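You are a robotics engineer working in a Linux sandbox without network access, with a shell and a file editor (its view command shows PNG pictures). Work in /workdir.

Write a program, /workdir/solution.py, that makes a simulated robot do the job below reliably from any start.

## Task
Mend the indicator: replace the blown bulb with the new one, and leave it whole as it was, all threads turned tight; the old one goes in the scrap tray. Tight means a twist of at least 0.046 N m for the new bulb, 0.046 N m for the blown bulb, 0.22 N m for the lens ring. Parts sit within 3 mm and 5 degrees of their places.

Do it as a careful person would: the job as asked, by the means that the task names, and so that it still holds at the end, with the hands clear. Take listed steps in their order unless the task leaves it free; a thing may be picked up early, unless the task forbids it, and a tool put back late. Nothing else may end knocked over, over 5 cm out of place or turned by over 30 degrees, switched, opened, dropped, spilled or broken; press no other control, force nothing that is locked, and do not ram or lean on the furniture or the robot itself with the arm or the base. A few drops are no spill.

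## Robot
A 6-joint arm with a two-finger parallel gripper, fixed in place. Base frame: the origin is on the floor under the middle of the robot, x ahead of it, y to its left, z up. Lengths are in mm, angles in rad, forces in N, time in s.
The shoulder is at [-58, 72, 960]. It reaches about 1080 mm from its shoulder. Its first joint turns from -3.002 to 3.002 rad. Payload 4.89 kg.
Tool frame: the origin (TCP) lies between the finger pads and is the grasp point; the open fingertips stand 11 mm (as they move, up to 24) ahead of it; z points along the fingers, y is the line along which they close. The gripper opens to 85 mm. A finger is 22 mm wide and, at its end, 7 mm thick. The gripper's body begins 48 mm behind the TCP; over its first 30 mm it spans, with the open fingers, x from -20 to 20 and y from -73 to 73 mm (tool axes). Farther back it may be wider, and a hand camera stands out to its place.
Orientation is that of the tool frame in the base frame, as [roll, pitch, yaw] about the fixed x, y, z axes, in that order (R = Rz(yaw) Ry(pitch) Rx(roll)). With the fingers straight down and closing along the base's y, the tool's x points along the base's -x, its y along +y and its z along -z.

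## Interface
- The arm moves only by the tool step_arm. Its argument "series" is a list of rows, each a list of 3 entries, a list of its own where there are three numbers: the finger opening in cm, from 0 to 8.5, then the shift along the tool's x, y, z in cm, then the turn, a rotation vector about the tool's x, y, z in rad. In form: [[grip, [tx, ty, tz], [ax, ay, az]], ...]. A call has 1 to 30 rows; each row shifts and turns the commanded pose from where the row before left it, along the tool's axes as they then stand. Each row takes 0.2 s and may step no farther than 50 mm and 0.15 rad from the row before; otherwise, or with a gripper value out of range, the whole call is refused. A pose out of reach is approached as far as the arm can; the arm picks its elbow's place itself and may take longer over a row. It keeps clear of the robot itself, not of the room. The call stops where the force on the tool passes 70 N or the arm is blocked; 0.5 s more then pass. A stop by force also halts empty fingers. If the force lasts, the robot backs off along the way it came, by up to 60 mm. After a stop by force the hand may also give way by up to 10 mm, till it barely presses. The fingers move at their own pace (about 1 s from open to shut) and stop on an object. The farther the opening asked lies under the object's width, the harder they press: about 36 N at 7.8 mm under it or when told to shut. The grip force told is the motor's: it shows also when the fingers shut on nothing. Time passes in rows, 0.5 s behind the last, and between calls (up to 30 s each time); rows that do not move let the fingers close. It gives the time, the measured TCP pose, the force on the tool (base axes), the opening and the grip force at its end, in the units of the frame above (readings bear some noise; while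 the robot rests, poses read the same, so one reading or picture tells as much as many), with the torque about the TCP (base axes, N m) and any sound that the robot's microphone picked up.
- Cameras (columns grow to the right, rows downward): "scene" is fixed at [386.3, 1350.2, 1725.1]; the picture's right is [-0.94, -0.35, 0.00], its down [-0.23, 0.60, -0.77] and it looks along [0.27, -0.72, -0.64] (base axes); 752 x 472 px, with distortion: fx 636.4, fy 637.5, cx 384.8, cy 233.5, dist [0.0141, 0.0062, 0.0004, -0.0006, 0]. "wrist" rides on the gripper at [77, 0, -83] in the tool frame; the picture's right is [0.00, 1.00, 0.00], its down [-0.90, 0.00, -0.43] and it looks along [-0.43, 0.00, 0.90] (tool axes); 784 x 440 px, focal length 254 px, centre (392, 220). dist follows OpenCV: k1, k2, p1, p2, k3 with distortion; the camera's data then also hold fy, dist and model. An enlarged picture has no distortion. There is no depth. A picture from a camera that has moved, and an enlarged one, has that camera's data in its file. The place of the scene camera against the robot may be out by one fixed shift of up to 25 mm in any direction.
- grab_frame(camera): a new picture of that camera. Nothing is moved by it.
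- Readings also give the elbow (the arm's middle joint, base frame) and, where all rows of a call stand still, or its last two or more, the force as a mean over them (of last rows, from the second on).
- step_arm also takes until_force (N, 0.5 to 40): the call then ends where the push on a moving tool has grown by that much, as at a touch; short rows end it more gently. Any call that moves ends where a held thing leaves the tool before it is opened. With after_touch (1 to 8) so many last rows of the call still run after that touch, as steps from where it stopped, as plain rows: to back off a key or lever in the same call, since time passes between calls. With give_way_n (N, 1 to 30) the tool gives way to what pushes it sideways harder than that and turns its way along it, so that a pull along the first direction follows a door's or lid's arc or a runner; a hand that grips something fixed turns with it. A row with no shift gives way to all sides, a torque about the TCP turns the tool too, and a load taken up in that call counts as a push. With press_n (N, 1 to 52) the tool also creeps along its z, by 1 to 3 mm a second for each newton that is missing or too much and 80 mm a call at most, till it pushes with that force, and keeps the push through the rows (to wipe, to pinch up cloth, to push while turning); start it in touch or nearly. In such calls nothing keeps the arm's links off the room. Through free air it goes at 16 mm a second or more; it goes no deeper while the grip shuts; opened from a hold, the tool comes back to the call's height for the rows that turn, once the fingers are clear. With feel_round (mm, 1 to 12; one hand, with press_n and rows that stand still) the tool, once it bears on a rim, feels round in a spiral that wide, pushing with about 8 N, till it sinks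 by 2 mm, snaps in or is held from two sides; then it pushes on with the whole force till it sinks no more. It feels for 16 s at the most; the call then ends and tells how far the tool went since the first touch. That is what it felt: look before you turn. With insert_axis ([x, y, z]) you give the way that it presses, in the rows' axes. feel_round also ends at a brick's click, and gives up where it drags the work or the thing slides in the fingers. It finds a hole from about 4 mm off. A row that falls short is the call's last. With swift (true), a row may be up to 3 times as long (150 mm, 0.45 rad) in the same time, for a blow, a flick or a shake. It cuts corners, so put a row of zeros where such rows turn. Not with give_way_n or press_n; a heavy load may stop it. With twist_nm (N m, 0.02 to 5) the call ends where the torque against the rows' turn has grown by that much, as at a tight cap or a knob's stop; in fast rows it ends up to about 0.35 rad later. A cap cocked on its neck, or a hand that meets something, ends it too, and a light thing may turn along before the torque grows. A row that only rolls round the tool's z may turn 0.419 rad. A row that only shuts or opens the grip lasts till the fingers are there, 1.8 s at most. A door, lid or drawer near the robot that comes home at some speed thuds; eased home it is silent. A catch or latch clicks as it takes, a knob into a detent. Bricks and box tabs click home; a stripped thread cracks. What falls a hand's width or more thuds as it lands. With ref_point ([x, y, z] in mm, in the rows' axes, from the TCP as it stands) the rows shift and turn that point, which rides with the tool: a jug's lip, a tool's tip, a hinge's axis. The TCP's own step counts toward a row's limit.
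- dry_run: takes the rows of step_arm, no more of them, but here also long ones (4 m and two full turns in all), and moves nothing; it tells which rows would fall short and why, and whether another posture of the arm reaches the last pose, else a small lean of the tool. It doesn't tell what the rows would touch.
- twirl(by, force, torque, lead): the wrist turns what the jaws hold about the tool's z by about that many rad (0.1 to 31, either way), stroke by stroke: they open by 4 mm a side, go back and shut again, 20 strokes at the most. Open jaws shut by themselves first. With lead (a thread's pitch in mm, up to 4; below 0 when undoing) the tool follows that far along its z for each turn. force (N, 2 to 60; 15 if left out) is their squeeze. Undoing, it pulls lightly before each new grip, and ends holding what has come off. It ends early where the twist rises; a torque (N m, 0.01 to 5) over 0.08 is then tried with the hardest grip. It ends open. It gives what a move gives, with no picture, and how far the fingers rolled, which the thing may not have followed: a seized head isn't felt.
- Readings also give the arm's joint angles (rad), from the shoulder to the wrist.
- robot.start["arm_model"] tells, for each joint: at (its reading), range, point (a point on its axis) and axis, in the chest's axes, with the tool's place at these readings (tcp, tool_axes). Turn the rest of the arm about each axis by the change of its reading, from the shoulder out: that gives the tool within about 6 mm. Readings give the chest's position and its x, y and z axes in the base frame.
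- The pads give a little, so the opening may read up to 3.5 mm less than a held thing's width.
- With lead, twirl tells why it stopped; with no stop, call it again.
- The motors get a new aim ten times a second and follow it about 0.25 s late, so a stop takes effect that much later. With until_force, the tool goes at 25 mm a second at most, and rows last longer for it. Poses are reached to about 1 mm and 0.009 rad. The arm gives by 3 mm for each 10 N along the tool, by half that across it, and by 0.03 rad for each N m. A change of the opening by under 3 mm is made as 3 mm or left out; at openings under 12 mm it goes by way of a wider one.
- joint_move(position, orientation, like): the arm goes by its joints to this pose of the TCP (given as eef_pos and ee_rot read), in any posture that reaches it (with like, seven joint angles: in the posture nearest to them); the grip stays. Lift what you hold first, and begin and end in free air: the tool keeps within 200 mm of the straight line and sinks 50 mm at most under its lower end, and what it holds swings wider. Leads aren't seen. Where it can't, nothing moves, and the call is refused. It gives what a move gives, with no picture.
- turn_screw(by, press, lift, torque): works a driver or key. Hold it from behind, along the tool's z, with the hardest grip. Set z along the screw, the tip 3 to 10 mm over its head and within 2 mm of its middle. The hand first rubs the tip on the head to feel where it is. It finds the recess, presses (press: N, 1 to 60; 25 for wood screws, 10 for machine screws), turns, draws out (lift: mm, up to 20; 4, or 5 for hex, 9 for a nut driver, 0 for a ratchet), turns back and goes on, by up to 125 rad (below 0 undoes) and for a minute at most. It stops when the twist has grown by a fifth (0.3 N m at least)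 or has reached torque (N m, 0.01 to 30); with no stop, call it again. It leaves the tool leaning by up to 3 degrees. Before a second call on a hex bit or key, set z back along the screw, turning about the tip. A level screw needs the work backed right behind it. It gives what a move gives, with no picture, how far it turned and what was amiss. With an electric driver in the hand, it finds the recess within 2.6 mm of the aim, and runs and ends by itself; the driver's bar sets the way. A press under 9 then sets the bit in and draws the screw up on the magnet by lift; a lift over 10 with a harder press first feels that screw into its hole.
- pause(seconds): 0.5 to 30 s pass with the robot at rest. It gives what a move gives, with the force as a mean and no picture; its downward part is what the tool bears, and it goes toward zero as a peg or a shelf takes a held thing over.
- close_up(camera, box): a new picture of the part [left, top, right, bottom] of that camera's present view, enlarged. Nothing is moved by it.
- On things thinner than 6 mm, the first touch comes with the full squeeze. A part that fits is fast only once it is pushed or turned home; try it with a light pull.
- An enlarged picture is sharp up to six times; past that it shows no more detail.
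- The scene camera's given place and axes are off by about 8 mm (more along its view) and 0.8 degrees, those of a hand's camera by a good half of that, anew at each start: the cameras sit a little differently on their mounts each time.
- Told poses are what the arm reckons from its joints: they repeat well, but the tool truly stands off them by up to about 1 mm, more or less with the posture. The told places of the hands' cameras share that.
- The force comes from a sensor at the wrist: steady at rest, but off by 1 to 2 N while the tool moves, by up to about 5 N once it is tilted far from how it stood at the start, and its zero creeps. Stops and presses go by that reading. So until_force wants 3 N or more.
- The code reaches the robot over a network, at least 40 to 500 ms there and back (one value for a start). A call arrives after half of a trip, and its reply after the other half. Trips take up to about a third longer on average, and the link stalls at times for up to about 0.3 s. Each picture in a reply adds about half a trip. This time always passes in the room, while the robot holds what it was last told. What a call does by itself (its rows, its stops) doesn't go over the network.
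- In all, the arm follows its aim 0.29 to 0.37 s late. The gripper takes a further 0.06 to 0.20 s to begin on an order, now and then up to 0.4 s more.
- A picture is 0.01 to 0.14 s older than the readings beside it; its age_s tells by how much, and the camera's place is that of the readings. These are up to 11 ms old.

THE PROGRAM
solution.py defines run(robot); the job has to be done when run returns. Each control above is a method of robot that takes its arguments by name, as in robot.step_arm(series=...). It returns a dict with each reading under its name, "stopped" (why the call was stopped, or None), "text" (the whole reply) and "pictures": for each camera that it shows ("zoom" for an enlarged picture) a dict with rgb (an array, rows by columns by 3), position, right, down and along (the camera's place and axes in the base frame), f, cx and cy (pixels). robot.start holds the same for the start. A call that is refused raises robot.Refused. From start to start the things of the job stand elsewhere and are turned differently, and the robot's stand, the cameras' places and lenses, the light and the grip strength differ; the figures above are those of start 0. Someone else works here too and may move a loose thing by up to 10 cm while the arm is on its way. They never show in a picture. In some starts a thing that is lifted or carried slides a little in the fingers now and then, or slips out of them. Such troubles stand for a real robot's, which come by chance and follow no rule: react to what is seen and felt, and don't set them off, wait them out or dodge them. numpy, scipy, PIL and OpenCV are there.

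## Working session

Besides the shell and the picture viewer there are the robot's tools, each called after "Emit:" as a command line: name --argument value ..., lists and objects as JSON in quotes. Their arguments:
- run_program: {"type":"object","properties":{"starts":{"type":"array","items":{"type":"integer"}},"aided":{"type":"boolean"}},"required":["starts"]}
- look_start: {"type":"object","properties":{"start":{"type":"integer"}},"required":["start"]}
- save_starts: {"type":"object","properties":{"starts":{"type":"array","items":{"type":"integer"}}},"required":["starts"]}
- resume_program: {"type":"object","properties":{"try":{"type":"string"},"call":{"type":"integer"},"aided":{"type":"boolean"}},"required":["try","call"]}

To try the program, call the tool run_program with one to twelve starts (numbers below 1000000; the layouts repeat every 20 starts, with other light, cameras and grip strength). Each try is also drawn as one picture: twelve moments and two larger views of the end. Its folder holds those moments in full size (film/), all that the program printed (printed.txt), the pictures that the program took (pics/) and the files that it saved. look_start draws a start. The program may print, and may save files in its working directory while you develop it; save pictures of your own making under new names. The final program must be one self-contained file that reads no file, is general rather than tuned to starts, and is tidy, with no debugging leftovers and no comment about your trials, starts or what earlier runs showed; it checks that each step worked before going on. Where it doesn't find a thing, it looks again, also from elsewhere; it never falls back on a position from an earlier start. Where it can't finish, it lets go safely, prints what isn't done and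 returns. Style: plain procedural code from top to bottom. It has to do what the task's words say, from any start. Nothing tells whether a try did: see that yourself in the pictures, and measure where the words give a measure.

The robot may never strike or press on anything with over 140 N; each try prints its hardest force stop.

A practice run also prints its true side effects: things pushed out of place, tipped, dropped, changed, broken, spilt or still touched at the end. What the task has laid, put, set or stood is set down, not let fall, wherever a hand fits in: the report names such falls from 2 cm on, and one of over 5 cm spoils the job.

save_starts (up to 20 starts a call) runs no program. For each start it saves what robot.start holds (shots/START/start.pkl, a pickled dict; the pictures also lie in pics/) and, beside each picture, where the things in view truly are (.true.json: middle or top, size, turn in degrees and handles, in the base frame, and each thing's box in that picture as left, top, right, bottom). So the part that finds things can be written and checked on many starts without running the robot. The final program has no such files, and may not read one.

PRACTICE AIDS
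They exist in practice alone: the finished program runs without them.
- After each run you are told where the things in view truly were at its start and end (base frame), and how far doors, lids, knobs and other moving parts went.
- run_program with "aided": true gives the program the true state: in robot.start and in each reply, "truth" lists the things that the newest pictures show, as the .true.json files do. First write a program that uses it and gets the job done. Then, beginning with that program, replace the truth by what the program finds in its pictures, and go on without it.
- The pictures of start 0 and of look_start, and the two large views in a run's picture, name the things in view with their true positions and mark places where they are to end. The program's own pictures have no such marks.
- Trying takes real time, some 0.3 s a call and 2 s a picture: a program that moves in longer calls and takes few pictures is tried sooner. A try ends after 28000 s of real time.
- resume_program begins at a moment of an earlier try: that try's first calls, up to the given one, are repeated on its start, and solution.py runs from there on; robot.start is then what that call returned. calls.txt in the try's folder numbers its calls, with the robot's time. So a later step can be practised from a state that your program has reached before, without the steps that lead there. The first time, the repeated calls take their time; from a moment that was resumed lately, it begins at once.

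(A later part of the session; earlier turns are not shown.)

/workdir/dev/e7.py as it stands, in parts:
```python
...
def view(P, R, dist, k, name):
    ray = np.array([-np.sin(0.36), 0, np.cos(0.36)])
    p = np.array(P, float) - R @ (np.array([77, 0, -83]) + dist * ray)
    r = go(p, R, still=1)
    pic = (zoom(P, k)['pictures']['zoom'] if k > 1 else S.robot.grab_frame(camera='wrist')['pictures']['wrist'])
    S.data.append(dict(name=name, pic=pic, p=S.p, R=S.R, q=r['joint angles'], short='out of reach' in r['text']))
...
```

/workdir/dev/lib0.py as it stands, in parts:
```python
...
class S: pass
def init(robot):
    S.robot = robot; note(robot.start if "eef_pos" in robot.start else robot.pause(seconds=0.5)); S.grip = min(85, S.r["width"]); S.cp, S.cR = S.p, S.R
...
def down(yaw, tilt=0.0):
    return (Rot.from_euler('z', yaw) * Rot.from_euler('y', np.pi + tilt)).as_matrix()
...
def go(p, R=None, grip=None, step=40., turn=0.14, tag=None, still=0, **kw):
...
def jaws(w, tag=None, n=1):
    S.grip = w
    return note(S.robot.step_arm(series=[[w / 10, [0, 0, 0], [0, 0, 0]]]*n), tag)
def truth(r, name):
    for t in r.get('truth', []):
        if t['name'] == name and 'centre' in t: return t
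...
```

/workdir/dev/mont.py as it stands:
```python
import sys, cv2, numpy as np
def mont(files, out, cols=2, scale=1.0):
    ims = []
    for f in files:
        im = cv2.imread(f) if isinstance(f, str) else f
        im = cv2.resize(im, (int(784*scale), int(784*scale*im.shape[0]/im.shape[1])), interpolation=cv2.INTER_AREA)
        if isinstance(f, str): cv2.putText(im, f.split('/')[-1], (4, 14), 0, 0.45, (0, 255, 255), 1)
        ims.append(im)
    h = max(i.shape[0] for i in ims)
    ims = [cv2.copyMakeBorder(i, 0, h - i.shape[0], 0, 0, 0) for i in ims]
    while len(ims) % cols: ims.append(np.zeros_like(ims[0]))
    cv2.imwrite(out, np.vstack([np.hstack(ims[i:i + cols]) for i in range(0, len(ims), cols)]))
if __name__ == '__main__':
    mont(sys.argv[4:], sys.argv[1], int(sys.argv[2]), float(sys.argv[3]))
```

View /workdir/pics/a.png

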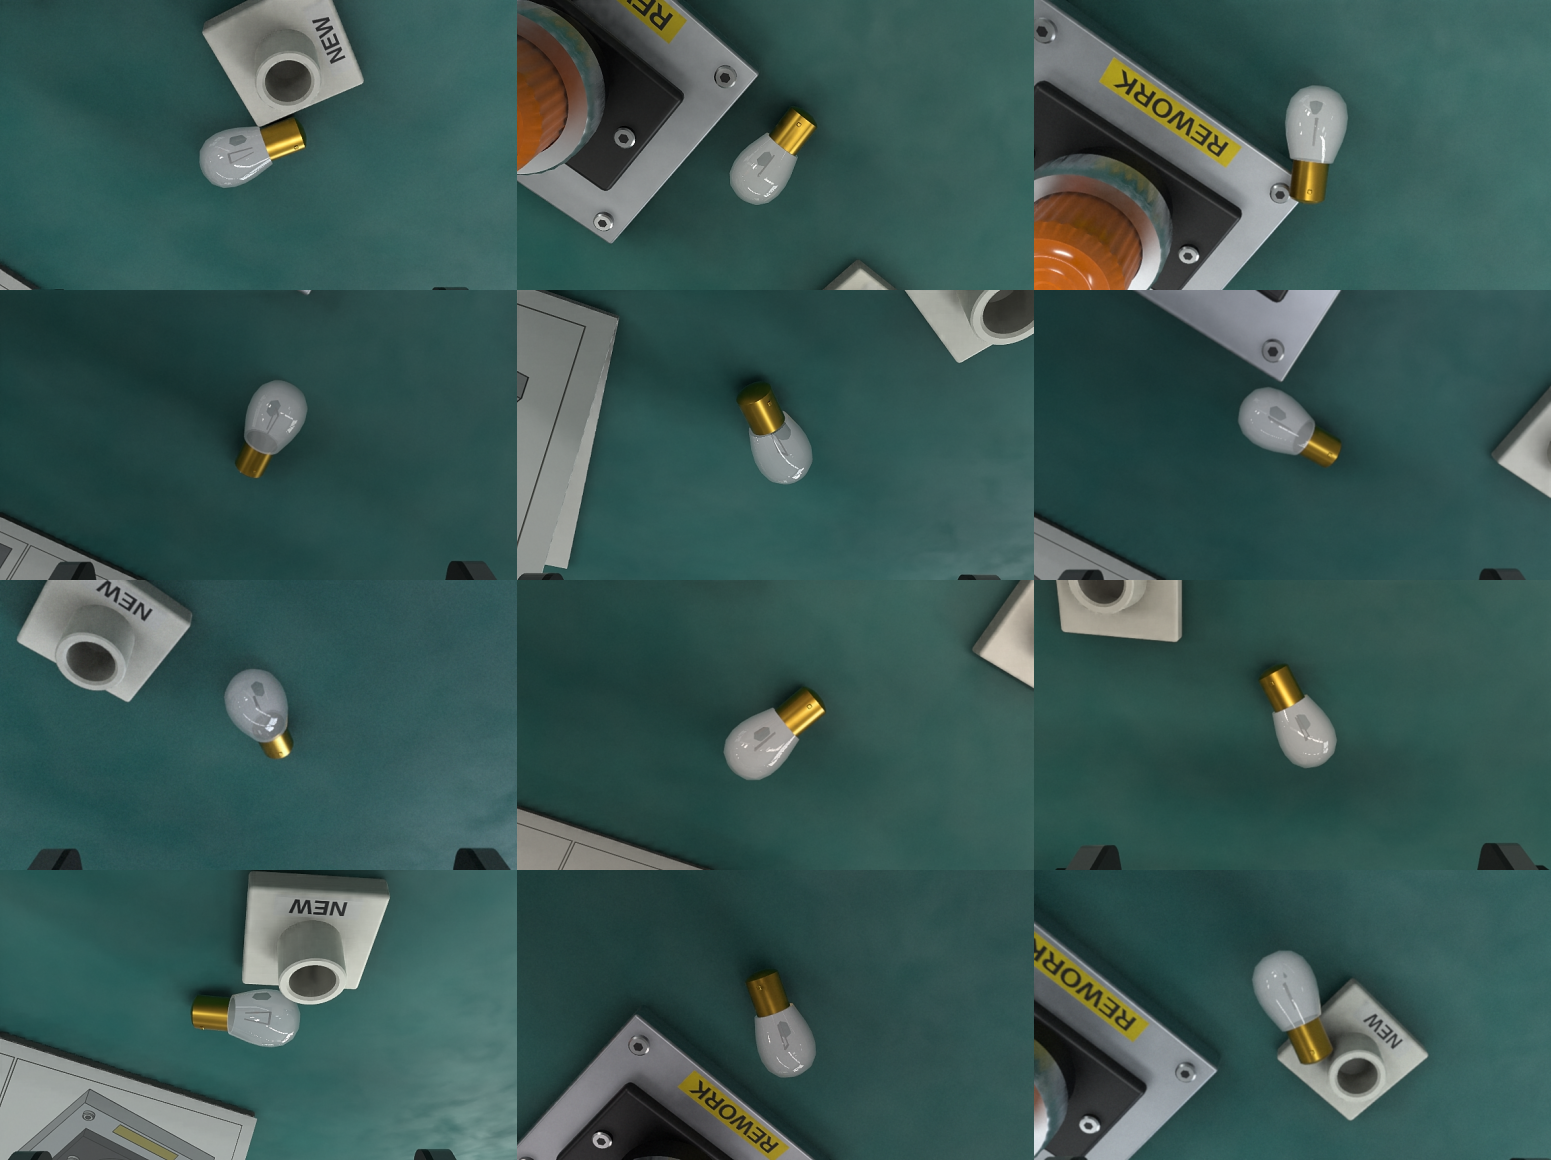

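View /workdir/pics/b.png

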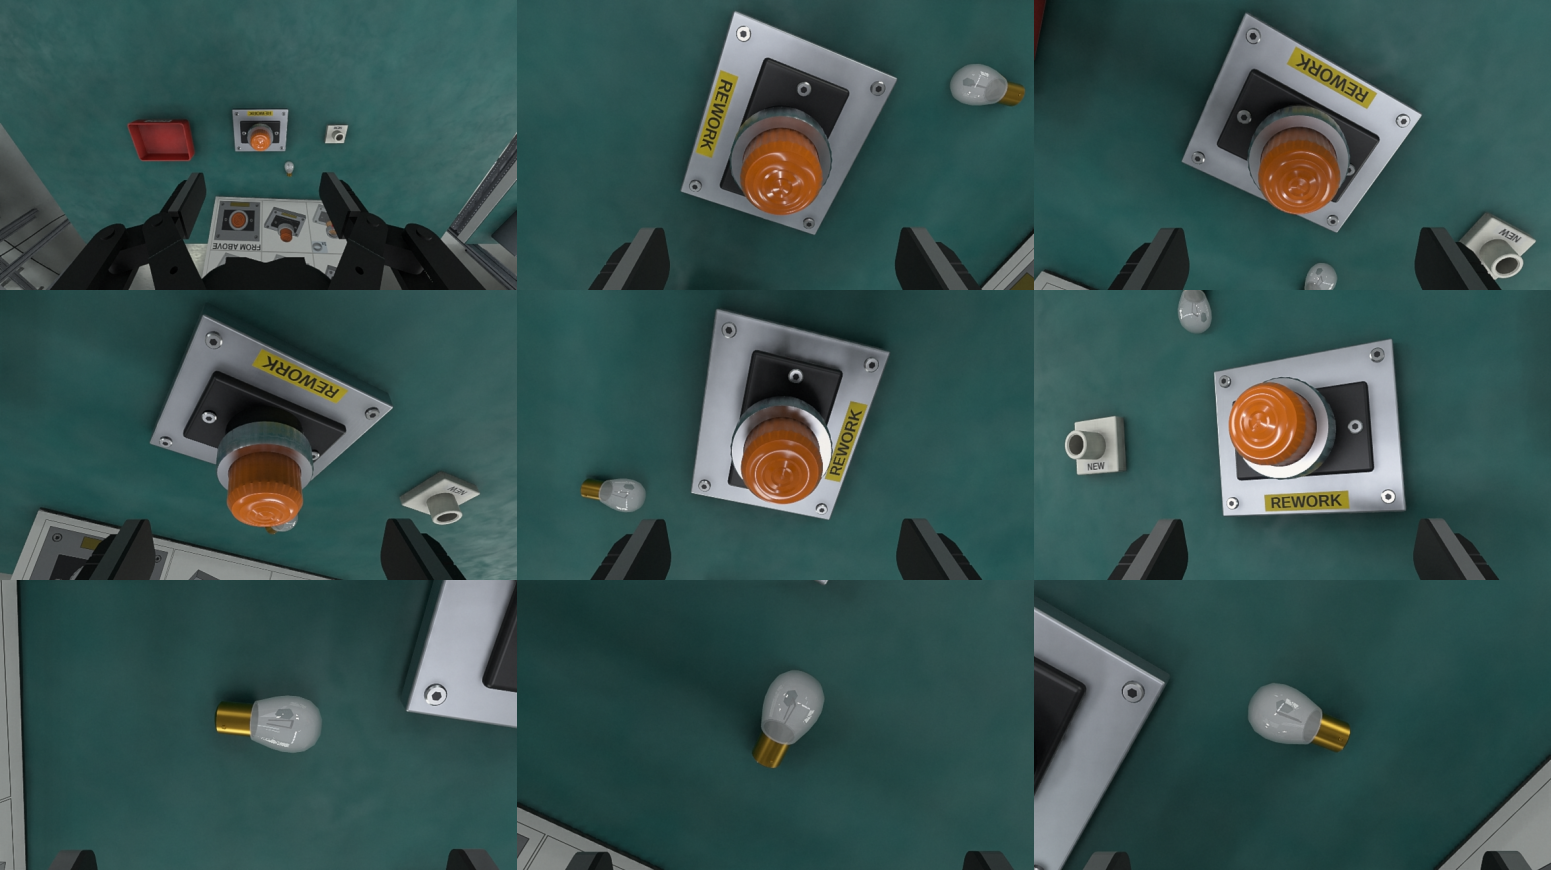

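```bash
cd /workdir; mkdir -p data; for d in runs/011_*; do cp $d/data.pkl data/a_${d##*start}.pkl; done
cat > dev/t1.py <<'EOF'
import numpy as np, cv2, pickle, glob
from scipy.spatial.transform import Rotation as Rot
from scipy.optimize import least_squares
np.set_printoptions(precision=2, suppress=True, linewidth=150)
def cam(pic, m):
    M = np.column_stack([pic['right'], pic['down'], pic['along']])
    return pic['position'] + M @ m[:3], M @ Rot.from_rotvec(m[3:6] / 1000).as_matrix()
def project(pic, P, m):
    o, M = cam(pic, m); d = (np.asarray(P) - o) @ M
    return pic['f'] * d[..., :2] / d[..., 2:] + [pic['cx'] - .5, pic['cy'] - .5]
def onplane(pic, uv, z, m):
    o, M = cam(pic, m); d = M @ [(uv[0] + .5 - pic['cx']) / pic['f'], (uv[1] + .5 - pic['cy']) / pic['f'], 1]
    return o + d * (z - o[2]) / d[2]
def ortho(pic, c, half, res, m):
    g = np.arange(-half, half + res / 2, res)
    P = np.stack(np.broadcast_arrays(c[0] + g[None], c[1] + g[:, None], c[2]), -1)
    uv = project(pic, P, m).astype(np.float32)
    return cv2.remap(pic['rgb'], uv, None, cv2.INTER_LINEAR), P
def screw(pic, P, half, m):
    im, G = ortho(pic, P, half + 3.6, 0.1, m)
    g = np.arange(-36, 37) * .1; r = np.hypot(g[None], g[:, None])
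    t = np.clip((r - 1.8) / .6, 0, 1).astype(np.float32)
    mask = (r < 3.3).astype(np.float32)
    s = cv2.matchTemplate(np.log(im.min(2).astype(np.float32) + 10), t, cv2.TM_CCOEFF_NORMED, mask=mask)
    s = np.nan_to_num(s, posinf=0, neginf=0)
    i, j = np.unravel_index(s.argmax(), s.shape)
    return project(pic, G[i + 36, j + 36], m), s.max()
if __name__ == '__main__':
    L = np.array([[-41, -53, 15], [-41, 53, 15], [41, -53, 15], [41, 53, 15], [0, -37, 22], [0, 37, 22.]])
    for f in sorted(glob.glob('data/a_*.pkl')):
        d = pickle.load(open(f, 'rb')); c = d['c'].copy(); c[2] = 740
        yaw = [t['yaw'] for t in d['truth'] if t['name'] == 'lens ring'][0] + 90
        Rz = Rot.from_euler('z', yaw, degrees=True).as_matrix()
        P = c + L @ Rz.T; m = np.zeros(6)
        pics = [v['pic'] for v in d['views'] if v['name'] == 'cal']
        for half in (12, 4, 1.5):
            obs = [(k, i) + screw(p, P[i], half, m) for k, p in enumerate(pics) for i in range(6)]
            sc = np.array([o[3] for o in obs])
            obs = [o for o in obs if o[3] > .8]
            fun = lambda x: np.concatenate([project(pics[k], x[6:].reshape(6, 3)[i], x[:6]) - uv for k, i, uv, s in obs] + [x[:6] / 30, (x[6:] - P.ravel()) / 100])
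            x = least_squares(fun, np.r_[m, P.ravel()], loss='soft_l1', f_scale=.7).x
            m, P = x[:6], x[6:].reshape(6, 3)
        Q = (P - c) @ Rz
        print(f, len(obs), 'rms %.2f' % fun(x)[:-24].std(), m, 'ctr', Q[:4].mean(0), Q[4:].mean(0), 'half', np.abs(Q[:4, :2] - Q[:4, :2].mean(0)).mean(0), (Q[5, 1] - Q[4, 1]).round(2) / 2)
    print(sc)
EOF
python3 dev/t1.py
```

```text
data/a_0.pkl 24 rms 0.12 [ 2.38 -1.43 -4.29  0.47 -2.79  5.25] ctr [-1.12 -0.79 16.73] [ 0.22 -2.07 16.82] half [45.25 55.29] 37.84
data/a_1.pkl 24 rms 0.29 [  1.02  -3.98 -15.02  -0.26  -5.03  -3.34] ctr [ 1.51 -0.4  16.77] [ 1.81 -0.65 23.53] half [47.11 57.6 ] 40.58
data/a_12.pkl 24 rms 0.32 [-7.33 -0.58 -3.51 -5.9  -2.6   0.7 ] ctr [ 1.64  1.34 16.38] [ 3.26  0.17 16.39] half [48.64 59.48] 40.98
data/a_13.pkl 23 rms 0.18 [-2.39 -0.31  1.79 -6.71 -4.13  0.55] ctr [-0.99 -0.76 16.28] [-0.85 -0.92 23.12] half [43.52 53.14] 37.44
data/a_16.pkl 24 rms 0.14 [  4.33   0.42   1.41  -3.2  -10.68  -1.42] ctr [ 0.76  1.26 16.72] [ 2.08  0.08 16.83] half [46.05 56.25] 38.655
data/a_17.pkl 23 rms 0.24 [ 0.1   0.14 -0.31 -7.16  5.09 -1.07] ctr [ 0.21 -1.13 16.64] [ 0.31 -1.37 23.53] half [45.34 55.4 ] 39.005
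data/a_18.pkl 24 rms 0.21 [-1.55  2.36  8.64  1.67 -0.76 -1.02] ctr [ 1.24  0.69 16.68] [ 1.31  0.71 24.34] half [43.54 53.19] 37.675
data/a_3.pkl 25 rms 0.27 [-1.16 -2.   -5.43 -1.06  3.98  0.94] ctr [-0.9  -0.45 17.05] [-0.92 -0.36 25.79] half [47.36 57.85] 41.03
data/a_5.pkl 28 rms 0.28 [-2.76  4.88 -6.5   2.83  7.87  2.84] ctr [-1.47 -0.42 16.4 ] [-1.49 -0.42 24.56] half [45.78 55.85] 39.505
data/a_6.pkl 24 rms 0.19 [ 5.93 -0.49 -4.05 -2.59  1.64  4.31] ctr [ 1.27  0.21 16.42] [ 1.44 -0.03 23.15] half [45.18 55.15] 38.745
data/a_7.pkl 24 rms 0.18 [ -0.56  -3.12 -11.7   -2.24   0.01  -8.87] ctr [ 0.36  1.43 17.01] [ 1.67  0.59 19.45] half [47.57 58.09] 40.235
data/a_9.pkl 24 rms 0.23 [-1.13  1.87  2.18 -3.65  1.13 -5.53] ctr [ 1.05 -0.77 16.52] [ 1.36 -0.89 23.41] half [47.19 57.63] 40.565
[0.91 0.93 0.92 0.93 0.42 0.94 0.93 0.91 0.92 0.9  0.93 0.32 0.95 0.93 0.88 0.42 0.9  0.51 0.93 0.9  0.94 0.91 0.81 0.36 0.9  0.9  0.94 0.91 0.91
 0.53]
```

```bash
cd /workdir; cat > dev/t2.py <<'EOF'
from t1 import *
L = np.array([[-45, -55, 16.6], [-45, 55, 16.6], [45, -55, 16.6], [45, 55, 16.6], [0, -38, 23.6], [0, 38, 23.6]])
for f in sorted(glob.glob('data/a_*.pkl')):
    d = pickle.load(open(f, 'rb')); c = d['c'].copy(); c[2] = 740
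    yaw = np.radians([t['yaw'] for t in d['truth'] if t['name'] == 'lens ring'][0] + 90)
    pics = [v['pic'] for v in d['views'] if v['name'] == 'cal']
    def pts(x):
        l = L.copy(); l[4:, 2] += x[10]; l[4:, 1] += [-x[11], x[11]]
        return x[6:9] + l @ Rot.from_euler('z', x[9]).as_matrix().T
    x = np.r_[np.zeros(6), c, yaw, 0, 0]
    for half in (9, 3, 1.5):
        obs = [(k, i) + screw(p, pts(x)[i], half, x[:6]) for k, p in enumerate(pics) for i in range(6)]
        obs = [o for o in obs if o[3] > .8]
        fun = lambda x: np.concatenate([project(pics[k], pts(x)[i], x[:6]) - uv for k, i, uv, s in obs] + [x[:6] / 30, x[10:] / 10])
        x = least_squares(fun, x, loss='soft_l1', f_scale=.7).x
    print(f, len(obs), 'rms %.2f' % fun(x)[:-8].std(), x[:6], 'ctr', x[6:9] - c, 'yaw %.2f' % np.degrees(x[9] - yaw), x[10:])
EOF
python3 dev/t2.py
```

```text
data/a_0.pkl 24 rms 0.14 [ 2.31 -1.41 -3.22  0.76 -2.68  6.4 ] ctr [-1.15 -0.8   0.26] yaw 0.04 [0.92 0.93]
data/a_1.pkl 24 rms 0.32 [ 1.07 -4.56 -4.56 -0.13 -5.61 -3.11] ctr [ 1.49 -0.36  0.41] yaw 0.01 [1.11 0.95]
data/a_12.pkl 23 rms 0.34 [-6.68 -2.   13.22 -6.07 -3.21  2.19] ctr [1.68 1.28 0.03] yaw -0.22 [0.94 1.  ]
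data/a_13.pkl 23 rms 0.19 [-2.52  0.03 -5.76 -7.94 -4.07  2.22] ctr [-1.   -0.78 -0.41] yaw 0.17 [1.12 0.92]
data/a_16.pkl 24 rms 0.14 [  4.25   0.03   6.22  -3.14 -10.87  -0.02] ctr [0.78 1.24 0.24] yaw -0.11 [0.93 0.94]
data/a_17.pkl 23 rms 0.27 [ 0.14 -0.24  1.27 -8.13  4.9  -1.7 ] ctr [ 0.15 -1.12  0.09] yaw 0.23 [1.13 1.  ]
data/a_18.pkl 24 rms 0.22 [-1.42  3.2   1.64  2.41 -1.88  2.54] ctr [ 1.24  0.7  -0.13] yaw 0.12 [1.06 0.94]
data/a_3.pkl 23 rms 0.29 [-0.86 -2.84  5.82 -0.9   2.61  4.34] ctr [-0.9  -0.43  0.48] yaw 0.07 [1.02 0.92]
data/a_5.pkl 28 rms 0.30 [-2.79  4.22 -2.97  1.62  8.15  2.66] ctr [ 0.42 -1.49 -0.15] yaw 0.13 [0.95 0.9 ]
data/a_6.pkl 24 rms 0.20 [ 6.11 -0.62 -3.38 -2.92  0.65  5.58] ctr [ 1.26  0.2  -0.18] yaw -0.04 [0.91 0.89]
data/a_7.pkl 24 rms 0.20 [-0.21 -3.93  0.74 -1.84 -1.69 -4.83] ctr [0.36 1.42 0.44] yaw -0.06 [0.88 0.87]
data/a_9.pkl 23 rms 0.25 [-1.02  0.78 12.15 -4.19  0.55 -2.54] ctr [ 1.05 -0.77  0.05] yaw -0.17 [0.93 0.91]
```

```bash
cd /workdir; cat > dev/e8.py <<'EOF'
def run(robot):
    init(robot)
    c = np.array(truth(robot.start, 'lens ring')['centre'])
    a = np.arctan2(c[1], c[0] - 60)
    go([c[0], c[1], 900], down(0)); go([c[0], c[1], 799], down(0), grip=72)
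    for yaw in (0, np.pi / 2, -np.pi / 2):
        go([c[0], c[1], 799], down(yaw), grip=70, still=3)
        f0 = np.array(S.r['mean force']); p0 = S.p
        jaws(50); r = jaws(50, n=4)
        y = S.R[:, 1]; y = y * np.sign(y.sum())
        print('axis', y.round()[:2], 'before %.2f' % ((p0 - c) @ y), 'after %.2f' % ((S.p - c) @ y), 'F %.2f' % ((r['mean force'] - f0) @ y), r['width'], r['gripper_force'])
        jaws(70)
EOF
cat dev/lib0.py dev/e8.py > solution.py
```

```text
(no output)
```

Emit:
run_program --starts '[0,12,3,7]' --aided true

```text
start 0: the program ran to its end; ended at 32 s after 14 calls; force stops 0; side effects: none; picture: runs/012_start0/film.png
truly, at the start (base frame, mm): indicator lens middle [700.0, 450.0, 802.0], turned -90.0 degrees; new bulb middle [746.0, 626.0, 751.0], turned 100.0 degrees; lens ring middle [700.0, 450.0, 787.0], turned -90.0 degrees; scrap tray top [720.0, 210.0, 744.0], turned -90.0 degrees
truly, at the end (base frame, mm): indicator lens middle [700.0, 450.0, 802.0], turned -90.0 degrees; new bulb middle [746.0, 626.0, 751.0], turned 100.0 degrees; lens ring middle [700.0, 450.0, 787.0], turned -90.0 degrees; scrap tray top [720.0, 210.0, 744.0], turned -90.0 degrees; spare holder middle [706.0, 607.0, 754.0], turned -112.0 degrees; scrap tray middle [720.0, 210.0, 757.0], turned -90.0 degrees; leaflet middle [990.0, 514.0, 873.0], turned -103.0 degrees
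axis [0. 1.] before 0.53 after -0.57 F -3.58 59.5 30.0
axis [1. 0.] before -0.08 after 0.32 F 1.02 59.5 32.1
axis [1. 0.] before 0.32 after 0.32 F 0.15 59.5 31.7

start 12: the program ran to its end; ended at 35 s after 14 calls; force stops 0; side effects: none; picture: runs/012_start12/film.png
truly, at the start (base frame, mm): indicator lens middle [650.0, 350.0, 802.0], turned -90.0 degrees; new bulb middle [579.0, 402.0, 756.0], turned -153.0 degrees; lens ring middle [650.0, 350.0, 787.0], turned -90.0 degrees; scrap tray top [670.0, 110.0, 744.0], turned -90.0 degrees
truly, at the end (base frame, mm): indicator lens middle [650.0, 350.0, 802.0], turned -90.0 degrees; new bulb middle [579.0, 402.0, 756.0], turned -153.0 degrees; lens ring middle [650.0, 350.0, 787.0], turned -90.0 degrees; spare holder middle [660.0, 540.0, 754.0], turned -90.0 degrees; scrap tray middle [670.0, 110.0, 757.0], turned -90.0 degrees; leaflet middle [893.0, 464.0, 873.0], turned -107.0 degrees
axis [-0.  1.] before -0.86 after 0.75 F 4.23 59.7 27.8
axis [1. 0.] before 0.32 after 0.02 F -1.86 59.7 28.7
axis [1. 0.] before 0.53 after -0.07 F -2.27 59.7 28.6

start 3: the program ran to its end; ended at 32 s after 14 calls; force stops 0; side effects: none; picture: runs/012_start3/film.png
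truly, at the start (base frame, mm): indicator lens middle [700.0, 300.0, 802.0], turned -90.0 degrees; new bulb middle [801.0, 410.0, 751.0], turned -152.0 degrees; lens ring middle [700.0, 300.0, 787.0], turned -90.0 degrees; scrap tray top [720.0, 60.0, 744.0], turned -90.0 degrees; scrap tray middle [720.0, 60.0, 757.0], turned -90.0 degrees
truly, at the end (base frame, mm): indicator lens middle [700.0, 300.0, 802.0], turned -90.0 degrees; new bulb middle [801.0, 410.0, 751.0], turned -152.0 degrees; lens ring middle [700.0, 300.0, 787.0], turned -90.0 degrees; scrap tray top [720.0, 60.0, 744.0], turned -90.0 degrees; spare holder middle [710.0, 490.0, 754.0], turned -90.0 degrees; scrap tray middle [720.0, 60.0, 757.0], turned -90.0 degrees; leaflet middle [993.0, 295.0, 873.0], turned -85.0 degrees
axis [0. 1.] before -0.32 after -0.32 F 0.20 59.7 30.5
axis [ 1. -0.] before -0.08 after 0.42 F 3.23 59.7 31.9
axis [ 1. -0.] before 0.38 after 0.38 F -0.10 59.7 31.9

start 7: the program ran to its end; ended at 29 s after 14 calls; force stops 0; side effects: none; picture: runs/012_start7/film.png
truly, at the start (base frame, mm): indicator lens middle [650.0, 500.0, 802.0], turned -90.0 degrees; new bulb middle [557.0, 482.0, 751.0], turned -66.0 degrees; lens ring middle [650.0, 500.0, 787.0], turned -90.0 degrees; scrap tray top [670.0, 260.0, 744.0], turned -90.0 degrees; scrap tray middle [670.0, 260.0, 757.0], turned -90.0 degrees
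truly, at the end (base frame, mm): indicator lens middle [650.0, 500.0, 802.0], turned -90.0 degrees; new bulb middle [557.0, 482.0, 751.0], turned -66.0 degrees; lens ring middle [650.0, 500.0, 787.0], turned -90.0 degrees; scrap tray top [670.0, 260.0, 744.0], turned -90.0 degrees; spare holder middle [660.0, 690.0, 754.0], turned -90.0 degrees; scrap tray middle [670.0, 260.0, 757.0], turned -90.0 degrees; leaflet middle [947.0, 370.0, 873.0], turned -82.0 degrees
axis [0. 1.] before 0.86 after 0.36 F -1.43 59.6 32.6
axis [ 1. -0.] before 0.28 after -0.22 F -2.50 59.6 34.9
axis [ 1. -0.] before -0.02 after -0.22 F -1.10 59.6 31.3
```

```bash
cd /workdir; cat > dev/t3.py <<'EOF'
from t1 import *
L = np.array([[-45, -55, 16.6], [-45, 55, 16.6], [45, -55, 16.6], [45, 55, 16.6], [0, -39, 24.6], [0, 39, 24.6]])
grip = {'0': (.32, -.57), '12': (0, .75), '3': (.4, -.32), '7': (-.22, .36)}
for n in grip:
    f = f'data/a_{n}.pkl'
    d = pickle.load(open(f, 'rb')); c = d['c'].copy(); c[2] = 740
    yaw = np.radians([t['yaw'] for t in d['truth'] if t['name'] == 'lens ring'][0] + 90)
    V = [v for v in d['views'] if v['name'] == 'cal']; pics = [v['pic'] for v in V]
    print(n, 'grip', grip[n])
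    def pts(x): return x[6:9] + L @ Rot.from_euler('z', x[9]).as_matrix().T
    x = np.r_[np.zeros(6), c, yaw]
    for half in (9, 3, 1.5):
        obs = [(k, i) + screw(p, pts(x)[i], half, x[:6]) for k, p in enumerate(pics) for i in range(6)]
        obs = [o for o in obs if o[3] > .8]
        fun = lambda x: np.concatenate([project(pics[k], pts(x)[i], x[:6]) - uv for k, i, uv, s in obs] + [x[:6] / 30])
        x = least_squares(fun, x, loss='soft_l1', f_scale=.7).x
    print(' base rms %.2f' % fun(x)[:-6].std(), x[:6], x[6:9] - c)
    def moved(v, w):
        Q = Rot.from_rotvec(w / 1000).as_matrix(); p = dict(v['pic'])
        for a in ('right', 'down', 'along'): p[a] = Q @ p[a]
        p['position'] = v['p'] + Q @ (p['position'] - v['p']); return p
    fun2 = lambda x: np.concatenate([project(moved(V[k], np.r_[x[10:12], 0]), pts(x)[i], x[:6]) - uv for k, i, uv, s in obs] + [x[:6] / 30])
    y = least_squares(fun2, np.r_[x, 0, 0], loss='soft_l1', f_scale=.7).x
    print(' tilt rms %.2f' % fun2(y)[:-6].std(), y[:6], y[6:9] - c, y[10:])
    for k, v in enumerate(V):
        # single-view camera pose against the true plate, in the told camera's frame
        xt = np.r_[np.zeros(6), c, yaw]
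        s = least_squares(lambda m: np.concatenate([project(pics[k], pts(xt)[i], m) - uv for kk, i, uv, s in obs if kk == k]), np.zeros(6))
        print('   ', v['R'].T @ (v['pic']['position'] - v['p']), s.x, 'rms %.2f' % s.fun.std())
EOF
python3 dev/t3.py
```

```text
0 grip (0.32, -0.57)
 base rms 0.15 [ 2.47 -1.34 -3.28  1.01 -3.37  7.37] [-1.17 -0.78  0.29]
 tilt rms 0.15 [ 2.37 -1.34 -3.23  1.06 -2.88  6.72] [-1.01 -0.63  0.29] [ 1.16 -1.2 ]
    [ 77.28  -1.24 -82.45] [ 3.74 -1.35 -2.98  2.11 -2.45  7.15] rms 0.03
    [ 77.97   0.66 -82.5 ] [ 2.46 -0.17 -2.41  1.22 -3.35  6.89] rms 0.00
    [ 77.78   0.63 -83.36] [ 2.38 -0.67 -2.03  1.22 -3.37  6.87] rms 0.00
    [ 76.69   1.07 -82.66] [ 1.54 -1.68 -2.85 -1.19 -4.85  5.93] rms 0.14
    [ 75.76   0.52 -83.51] [ 2.07 -2.23 -2.71  2.2  -4.55  6.46] rms 0.09
12 grip (0, 0.75)
 base rms 0.33 [-6.67 -1.93 13.18 -5.78 -3.26  2.12] [1.68 1.27 0.05]
 tilt rms 0.32 [-6.57 -1.91 13.11 -5.75 -3.81  2.71] [1.48 1.12 0.05] [-1.13  1.52]
    [ 77.06   1.39 -82.81] [-8.96 -1.18 13.36 -4.52 -1.82 -1.77] rms 0.05
    [ 75.38   0.26 -82.7 ] [-7.99 -3.16 12.2  -3.05  0.73 -0.66] rms 0.06
    [ 75.56  -0.42 -82.03] [-7.71 -3.02 11.77 -4.07  1.87  0.16] rms 0.08
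    [ 76.87  -1.38 -82.65] [-5.13 -2.99 12.9  -7.63 -0.78 -1.38] rms 0.06
    [ 77.63  -0.08 -81.98] [-5.53 -0.36 12.89 -5.93 -2.29 -1.56] rms 0.08
3 grip (0.4, -0.32)
 base rms 0.28 [-0.8  -2.92  5.76 -1.23  2.24  5.23] [-0.91 -0.42  0.49]
 tilt rms 0.26 [-0.94 -2.96  5.86 -1.34  2.96  5.01] [-0.58 -0.23  0.49] [ 1.37 -2.58]
    [ 77.21  -1.29 -82.75] [-0.35 -3.74  6.23 -3.22  4.66  6.63] rms 0.07
    [ 77.85   0.27 -82.88] [-1.77 -3.38  6.84 -5.82  6.43  6.92] rms 0.11
    [ 77.79   0.07 -83.34] [-1.16 -3.07  6.54 -4.38  4.15  6.43] rms 0.04
    [ 76.88   1.64 -82.93] [-1.71 -3.97  6.45 -5.6   1.19  5.71] rms 0.05
    [ 76.01   0.01 -83.03] [-0.57 -3.93  6.47 -2.31 -0.08  5.35] rms 0.05
7 grip (-0.22, 0.36)
 base rms 0.23 [-0.13 -3.73  0.64 -1.12 -2.05 -3.89] [0.35 1.43 0.52]
 tilt rms 0.22 [-0.27 -3.71  0.68 -1.01 -1.21 -6.6 ] [0.29 1.64 0.52] [1.64 0.6 ]
    [ 77.77   0.67 -82.7 ] [-0.52 -3.23  1.82 -1.29 -4.76 -6.43] rms 0.04
    [ 75.78   0.62 -82.55] [-1.28 -5.33  0.62 -2.56 -0.36 -5.71] rms 0.06
    [ 76.26   0.8  -81.91] [-1.44 -4.98  0.15 -1.89 -0.57 -5.38] rms 0.07
    [ 75.83  -0.76 -82.5 ] [ 1.   -6.16  0.48 -5.91 -2.59 -6.07] rms 0.14
    [ 77.07  -0.81 -82.21] [ 1.64 -3.34  0.82 -2.07 -3.25 -6.32] rms 0.04
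```

```bash
cd /workdir; cat > dev/t3.py <<'EOF'
from t1 import *
L = np.array([[-45, -55, 16.6], [-45, 55, 16.6], [45, -55, 16.6], [45, 55, 16.6], [0, -39, 24.6], [0, 39, 24.6]])
grip = {'0': (.32, -.57), '12': (0, .75), '3': (.4, -.32), '7': (-.22, .36)}
for f in sorted(glob.glob('data/a_*.pkl')):
    n = f[7:-4]
    d = pickle.load(open(f, 'rb')); c = d['c'].copy(); c[2] = 740
    yaw = np.radians([t['yaw'] for t in d['truth'] if t['name'] == 'lens ring'][0] + 90)
    V = [v for v in d['views'] if v['name'] == 'cal']; pics = [v['pic'] for v in V]
    Ms = [v['R'].T @ np.column_stack([v['pic'][a] for a in ('right', 'down', 'along')]) for v in V]
    if n == '0': print(np.mean(Ms, 0).round(4).tolist(), np.std(Ms, 0).max() * 1000, [(v['pic']['position'] - v['p'] - v['R'] @ [77, 0, -83]).round(1).tolist() for v in d['views']])
    for v in V: v['pic']['position'] = v['p'] + v['R'] @ [77, 0, -83]
    def pts(x): return x[6:9] + L @ Rot.from_euler('z', x[9]).as_matrix().T
    x = np.r_[np.zeros(6), c, yaw]
    for half in (9, 3, 1.5):
        obs = [(k, i) + screw(p, pts(x)[i], half, x[:6]) for k, p in enumerate(pics) for i in range(6)]
        obs = [o for o in obs if o[3] > .8]
        fun = lambda x: np.concatenate([project(pics[k], pts(x)[i], x[:6]) - uv for k, i, uv, s in obs] + [x[:6] / 30])
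        x = least_squares(fun, x, loss='soft_l1', f_scale=.7).x
    print(n, 'rms %.2f' % fun(x)[:-6].std(), x[:6], x[6:9] - c, grip.get(n, ''))
EOF
python3 dev/t3.py
```

```text
[[-0.0001, -0.9029, -0.4298], [1.0, -0.0003, 0.0003], [-0.0004, -0.4298, 0.9029]] 0.8797809059303343 [[-1.3, -0.4, -0.3], [-1.2, -0.3, -0.5], [-1.2, -0.0, -0.5], [-1.1, 0.0, -0.0], [-1.1, -0.1, -0.3], [-1.3, -0.5, -0.3], [-0.6, -0.0, -0.5], [-1.3, -0.2, -0.4], [-1.1, -0.5, -0.3]]
0 rms 0.28 [ 2.21 -0.86 -3.15  2.72 -1.56  2.83] [ 0.05 -0.59  0.55] (0.32, -0.57)
1 rms 0.30 [ 0.89 -4.19 -3.98  1.95 -5.17 -0.04] [ 0.45 -0.36  0.27] 
12 rms 0.34 [-7.35 -1.16 13.02 -3.41  0.8  -1.22] [0.36 0.72 0.59] (0, 0.75)
13 rms 0.20 [-2.85  0.56 -5.59 -6.42 -2.81  0.33] [-0.01  0.23  0.05] 
16 rms 0.44 [ 3.78 -0.05  6.98 -3.14 -8.87 -2.72] [ 0.16  0.05 -0.01] 
17 rms 0.29 [ 0.76  0.58  1.9  -4.3   2.18 -1.05] [-0.14  0.31 -0.03] 
18 rms 0.30 [-0.76  4.19  1.25  5.39 -4.67  4.17] [-0.27  0.43  0.95] 
3 rms 0.35 [-1.59 -3.56  6.61 -3.01  5.55  6.38] [ 0.33 -0.23 -0.22] (0.4, -0.32)
5 rms 0.36 [-3.04  4.48 -2.81  2.55  8.9   1.87] [-0.27 -0.18 -0.  ] 
6 rms 0.24 [ 6.45 -0.31 -3.17 -1.99 -0.71  6.78] [ 0.   -0.23  0.14] 
7 rms 0.25 [-0.06 -3.93  0.66 -2.59 -2.48 -4.75] [0.07 0.27 1.03] (-0.22, 0.36)
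9 rms 0.26 [-0.63  0.38 12.63 -5.34 -1.31  0.42] [ 0.21 -0.35 -0.  ] 
```

```bash
cd /workdir
cat > dev/v1.py <<'EOF'
import numpy as np, cv2, pickle, glob
from types import SimpleNamespace
from scipy.spatial.transform import Rotation as Rot
from scipy.optimize import least_squares
np.set_printoptions(precision=2, suppress=True, linewidth=150)
def unit(v): return v / np.linalg.norm(v, axis=-1, keepdims=True)
def turn(v): return Rot.from_rotvec(v).as_matrix()
def frame(axis):
    x = unit(np.cross([0.36, 0.48, 0.8] if abs(axis @ [0.36, 0.48, 0.8]) < 0.9 else [1, 0, 0], axis))
    return np.column_stack([x, np.cross(axis, x), axis])
def project(view, P):
    d = (np.asarray(P) - view.origin) @ view.axes
    return view.f * d[..., :2] / np.maximum(d[..., 2:], 1) + view.centre
def on_plane(view, uv, z):
    d = view.axes @ np.r_[(np.asarray(uv) - view.centre) / view.f, 1]
    return view.origin + d * (z - view.origin[2]) / d[2]
def sample(im, uv):
    uv = np.asarray(uv, np.float32)
    return cv2.remap(im, uv.reshape(len(uv), -1, 2), None, cv2.INTER_LINEAR, borderValue=np.nan).reshape(uv.shape[:-1] + im.shape[2:])
def shades(rgb):
    r, g, b = cv2.split(cv2.GaussianBlur(rgb.astype(np.float32), (0, 0), 0.8))
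    top = np.maximum(np.maximum(r, g), b) + 10
    return dict(brass=(np.minimum(r, g) - b) / top, pale=r / 150, orange=(r - g) / top, mat=(np.minimum(g, b) - r) / top)
def outline(view, pieces, origin, axis):
    F = frame(axis); a = np.linspace(0, 2 * np.pi, 60, endpoint=False); hulls = []
    for shade, profile in pieces:
        P = np.concatenate([np.column_stack([r * np.cos(a), r * np.sin(a), s + 0 * a]) for s, r in profile])
        uv = project(view, origin + P @ F.T).astype(np.float32)
        k = cv2.convexHull(uv, returnPoints=False).ravel(); k = np.r_[k, k[0]]
        hulls.append((shade, P[k], uv[k]))
    out = []
    for shade, P, uv in hulls:
        run = np.r_[0, np.cumsum(np.linalg.norm(np.diff(uv, axis=0), axis=1))]
        t = np.linspace(0, run[-1], 64, endpoint=False)
        Q = np.column_stack([np.interp(t, run, c) for c in P.T]); q = project(view, origin + Q @ F.T)
        d = unit(np.roll(q, -1, 0) - np.roll(q, 1, 0)); n = np.column_stack([d[:, 1], -d[:, 0]])
        keep = [all(o is uv or cv2.pointPolygonTest(o, tuple(p), True) < -1 for _, _, o in hulls) for p in q]
        out.append((shade, Q[keep] @ F.T, q[keep], n[keep]))
    return out
def fit(views, pieces, origin, axis, spans=(5, 3, 1.5, 0.8, 0.8)):
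    for span in spans:
        found, total = [], 0
        for v in views:
            px = v.f / np.linalg.norm(origin - v.origin)
            t = np.arange(-span * px - 2, span * px + 2.1, 0.5)
            for shade, P, q, n in outline(v, pieces, origin, axis):
                if not len(P): continue
                s = sample(v.shade[shade], q[:, None] + t[:, None] * n[:, None])
                drop = np.nan_to_num(s[:, :-4] - s[:, 4:]); tt = t[2:-2]
                k = (drop * np.exp(-0.5 * (tt / span / px) ** 2)).argmax(1)
                ok = drop[np.arange(len(k)), k] > 0.12; total += len(k)
                found.append((v, P[ok], (q + tt[k, None] * n)[ok], n[ok], px))
        F = frame(axis)
        def misses(x):
            Q = turn(F[:, :2] @ x[3:] / 30)
            return np.concatenate([((project(v, origin + x[:3] + P @ Q.T) - e) * n).sum(1) / px for v, P, e, n, px in found] + [x * 0.05])
        s = least_squares(misses, np.zeros(5), loss='cauchy', f_scale=span / 4, max_nfev=12)
        origin, axis = origin + s.x[:3], turn(F[:, :2] @ s.x[3:] / 30) @ axis
    return origin, axis, (np.abs(s.fun[:-5]) < 0.5).sum() / total, found
def load(f):
    import t1
    L = np.array([[-45, -55, 16.6], [-45, 55, 16.6], [45, -55, 16.6], [45, 55, 16.6], [0, -39, 24.6], [0, 39, 24.6]])
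    d = pickle.load(open(f, 'rb')); c = d['c'].copy(); c[2] = 740
    yaw = np.radians([t['yaw'] for t in d['truth'] if t['name'] == 'lens ring'][0] + 90)
    for v in d['views']: v['pic']['position'] = v['p'] + v['R'] @ [77, 0, -83]
    pics = [v['pic'] for v in d['views'] if v['name'] == 'cal']
    def pts(x): return x[6:9] + L @ Rot.from_euler('z', x[9]).as_matrix().T
    x = np.r_[np.zeros(6), c, yaw]
    for half in (9, 3, 1.5):
        obs = [(k, i) + t1.screw(p, pts(x)[i], half, x[:6]) for k, p in enumerate(pics) for i in range(6)]
        obs = [o for o in obs if o[3] > .8]
        x = least_squares(lambda x: np.concatenate([t1.project(pics[k], pts(x)[i], x[:6]) - uv for k, i, uv, s in obs] + [x[:6] / 30]), x, loss='soft_l1', f_scale=.7).x
    d['x'] = x; d['V'] = []
    for v in d['views']:
        p = v['pic']; o, M = t1.cam(p, x[:6])
        d['V'].append(SimpleNamespace(origin=o, axes=M, f=p['f'], centre=np.array([p['cx'], p['cy']]) - .5, rgb=p['rgb'], name=v['name']))
    return d
if __name__ == '__main__':
    pickle.dump({f[7:-4]: load(f) for f in sorted(glob.glob('data/a_*.pkl'))}, open('data/all.pkl', 'wb'))
EOF
python3 dev/v1.py; cat > dev/t4.py <<'EOF'
from v1 import *
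from mont import mont
D = pickle.load(open('data/all.pkl', 'rb'))
cap = [(0, 7.5), (16, 7.5)]
S = np.array([16, 20, 24, 28, 32, 35, 38, 41, 44, 46, 47.3, 48]); Rr = np.array([8.3, 9.7, 11, 12, 12.5, 12.4, 11.8, 10.5, 8.2, 5.8, 3.3, .5])
ims = []
for it in range(4):
    pieces = [('brass', cap), ('pale', list(zip(S, Rr)))]; pts = []
    for n, d in D.items():
        V = d['V'][6:]
        for v in V: v.shade = shades(v.rgb)
        if it == 0:
            m = (V[1].shade['brass'] > .4).astype(np.uint8); k, lab, st, ce = cv2.connectedComponentsWithStats(m)
            i = min((i for i in range(1, k) if st[i, 4] > 500), key=lambda i: np.hypot(*(ce[i] - [392, 220])))
            c = on_plane(V[1], ce[i], 750); a = unit(np.r_[(d['b'] - c)[:2], 0]); d['pose'] = (d['b'] - 24 * a, a)
        o, a, q, found = fit(V, pieces, *d['pose']); d['pose'] = o, a
        if it == 3: print(n, o + 24 * a - d['b'], 'rise %.1f head %.0f q %.2f' % (np.degrees(np.arcsin(a[2])), np.degrees(np.arctan2(a[1], a[0])), q))
        for v, P, e, nn, px in found:
            s = P @ a; res = ((e - project(v, o + P)) * nn).sum(1) / px
            pts += list(zip(s, np.linalg.norm(P - s[:, None] * a, axis=1), res))
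    pts = np.array(pts)
    print('cap side', np.median(pts[(pts[:, 0] > 2) & (pts[:, 0] < 14), 2]).round(2), 'end', np.median(pts[(pts[:, 0] < .1), 2]).round(2))
    g = pts[pts[:, 1] > 0]; g = g[(g[:, 0] > 15.9) & (np.abs(g[:, 1] - 7.5) > .02)]
    res = np.array([np.median(g[np.abs(g[:, 0] - s) < 1.2, 2]) for s in S]); res = np.nan_to_num(res)
    t = unit(np.column_stack([np.gradient(S), np.gradient(Rr)])); S = S - res * t[:, 1]; Rr = Rr + res * t[:, 0]
    print(res); print(S, Rr)
for n in ('0', '6', '9', '12', '3', '5'):
    d = D[n]; v = d['V'][7]; im = v.rgb[:, :, ::-1].copy()
    for sh, P, q, nn in outline(v, pieces, *d['pose']):
        for p in q: cv2.circle(im, tuple(np.round(p).astype(int).tolist()), 1, (0, 0, 255), -1)
    ims.append(im[110:330, 270:520])
mont(ims, 'pics/a.png', 3, 0.6)
EOF
python3 dev/t4.py 2>&1 | grep -v Warn | tail -22
```

```text
Traceback (most recent call last):
  File "/workdir/dev/t4.py", line 14, in <module>
    i = min((i for i in range(1, k) if st[i, 4] > 500), key=lambda i: np.hypot(*(ce[i] - [392, 220])))
ValueError: min() iterable argument is empty
```

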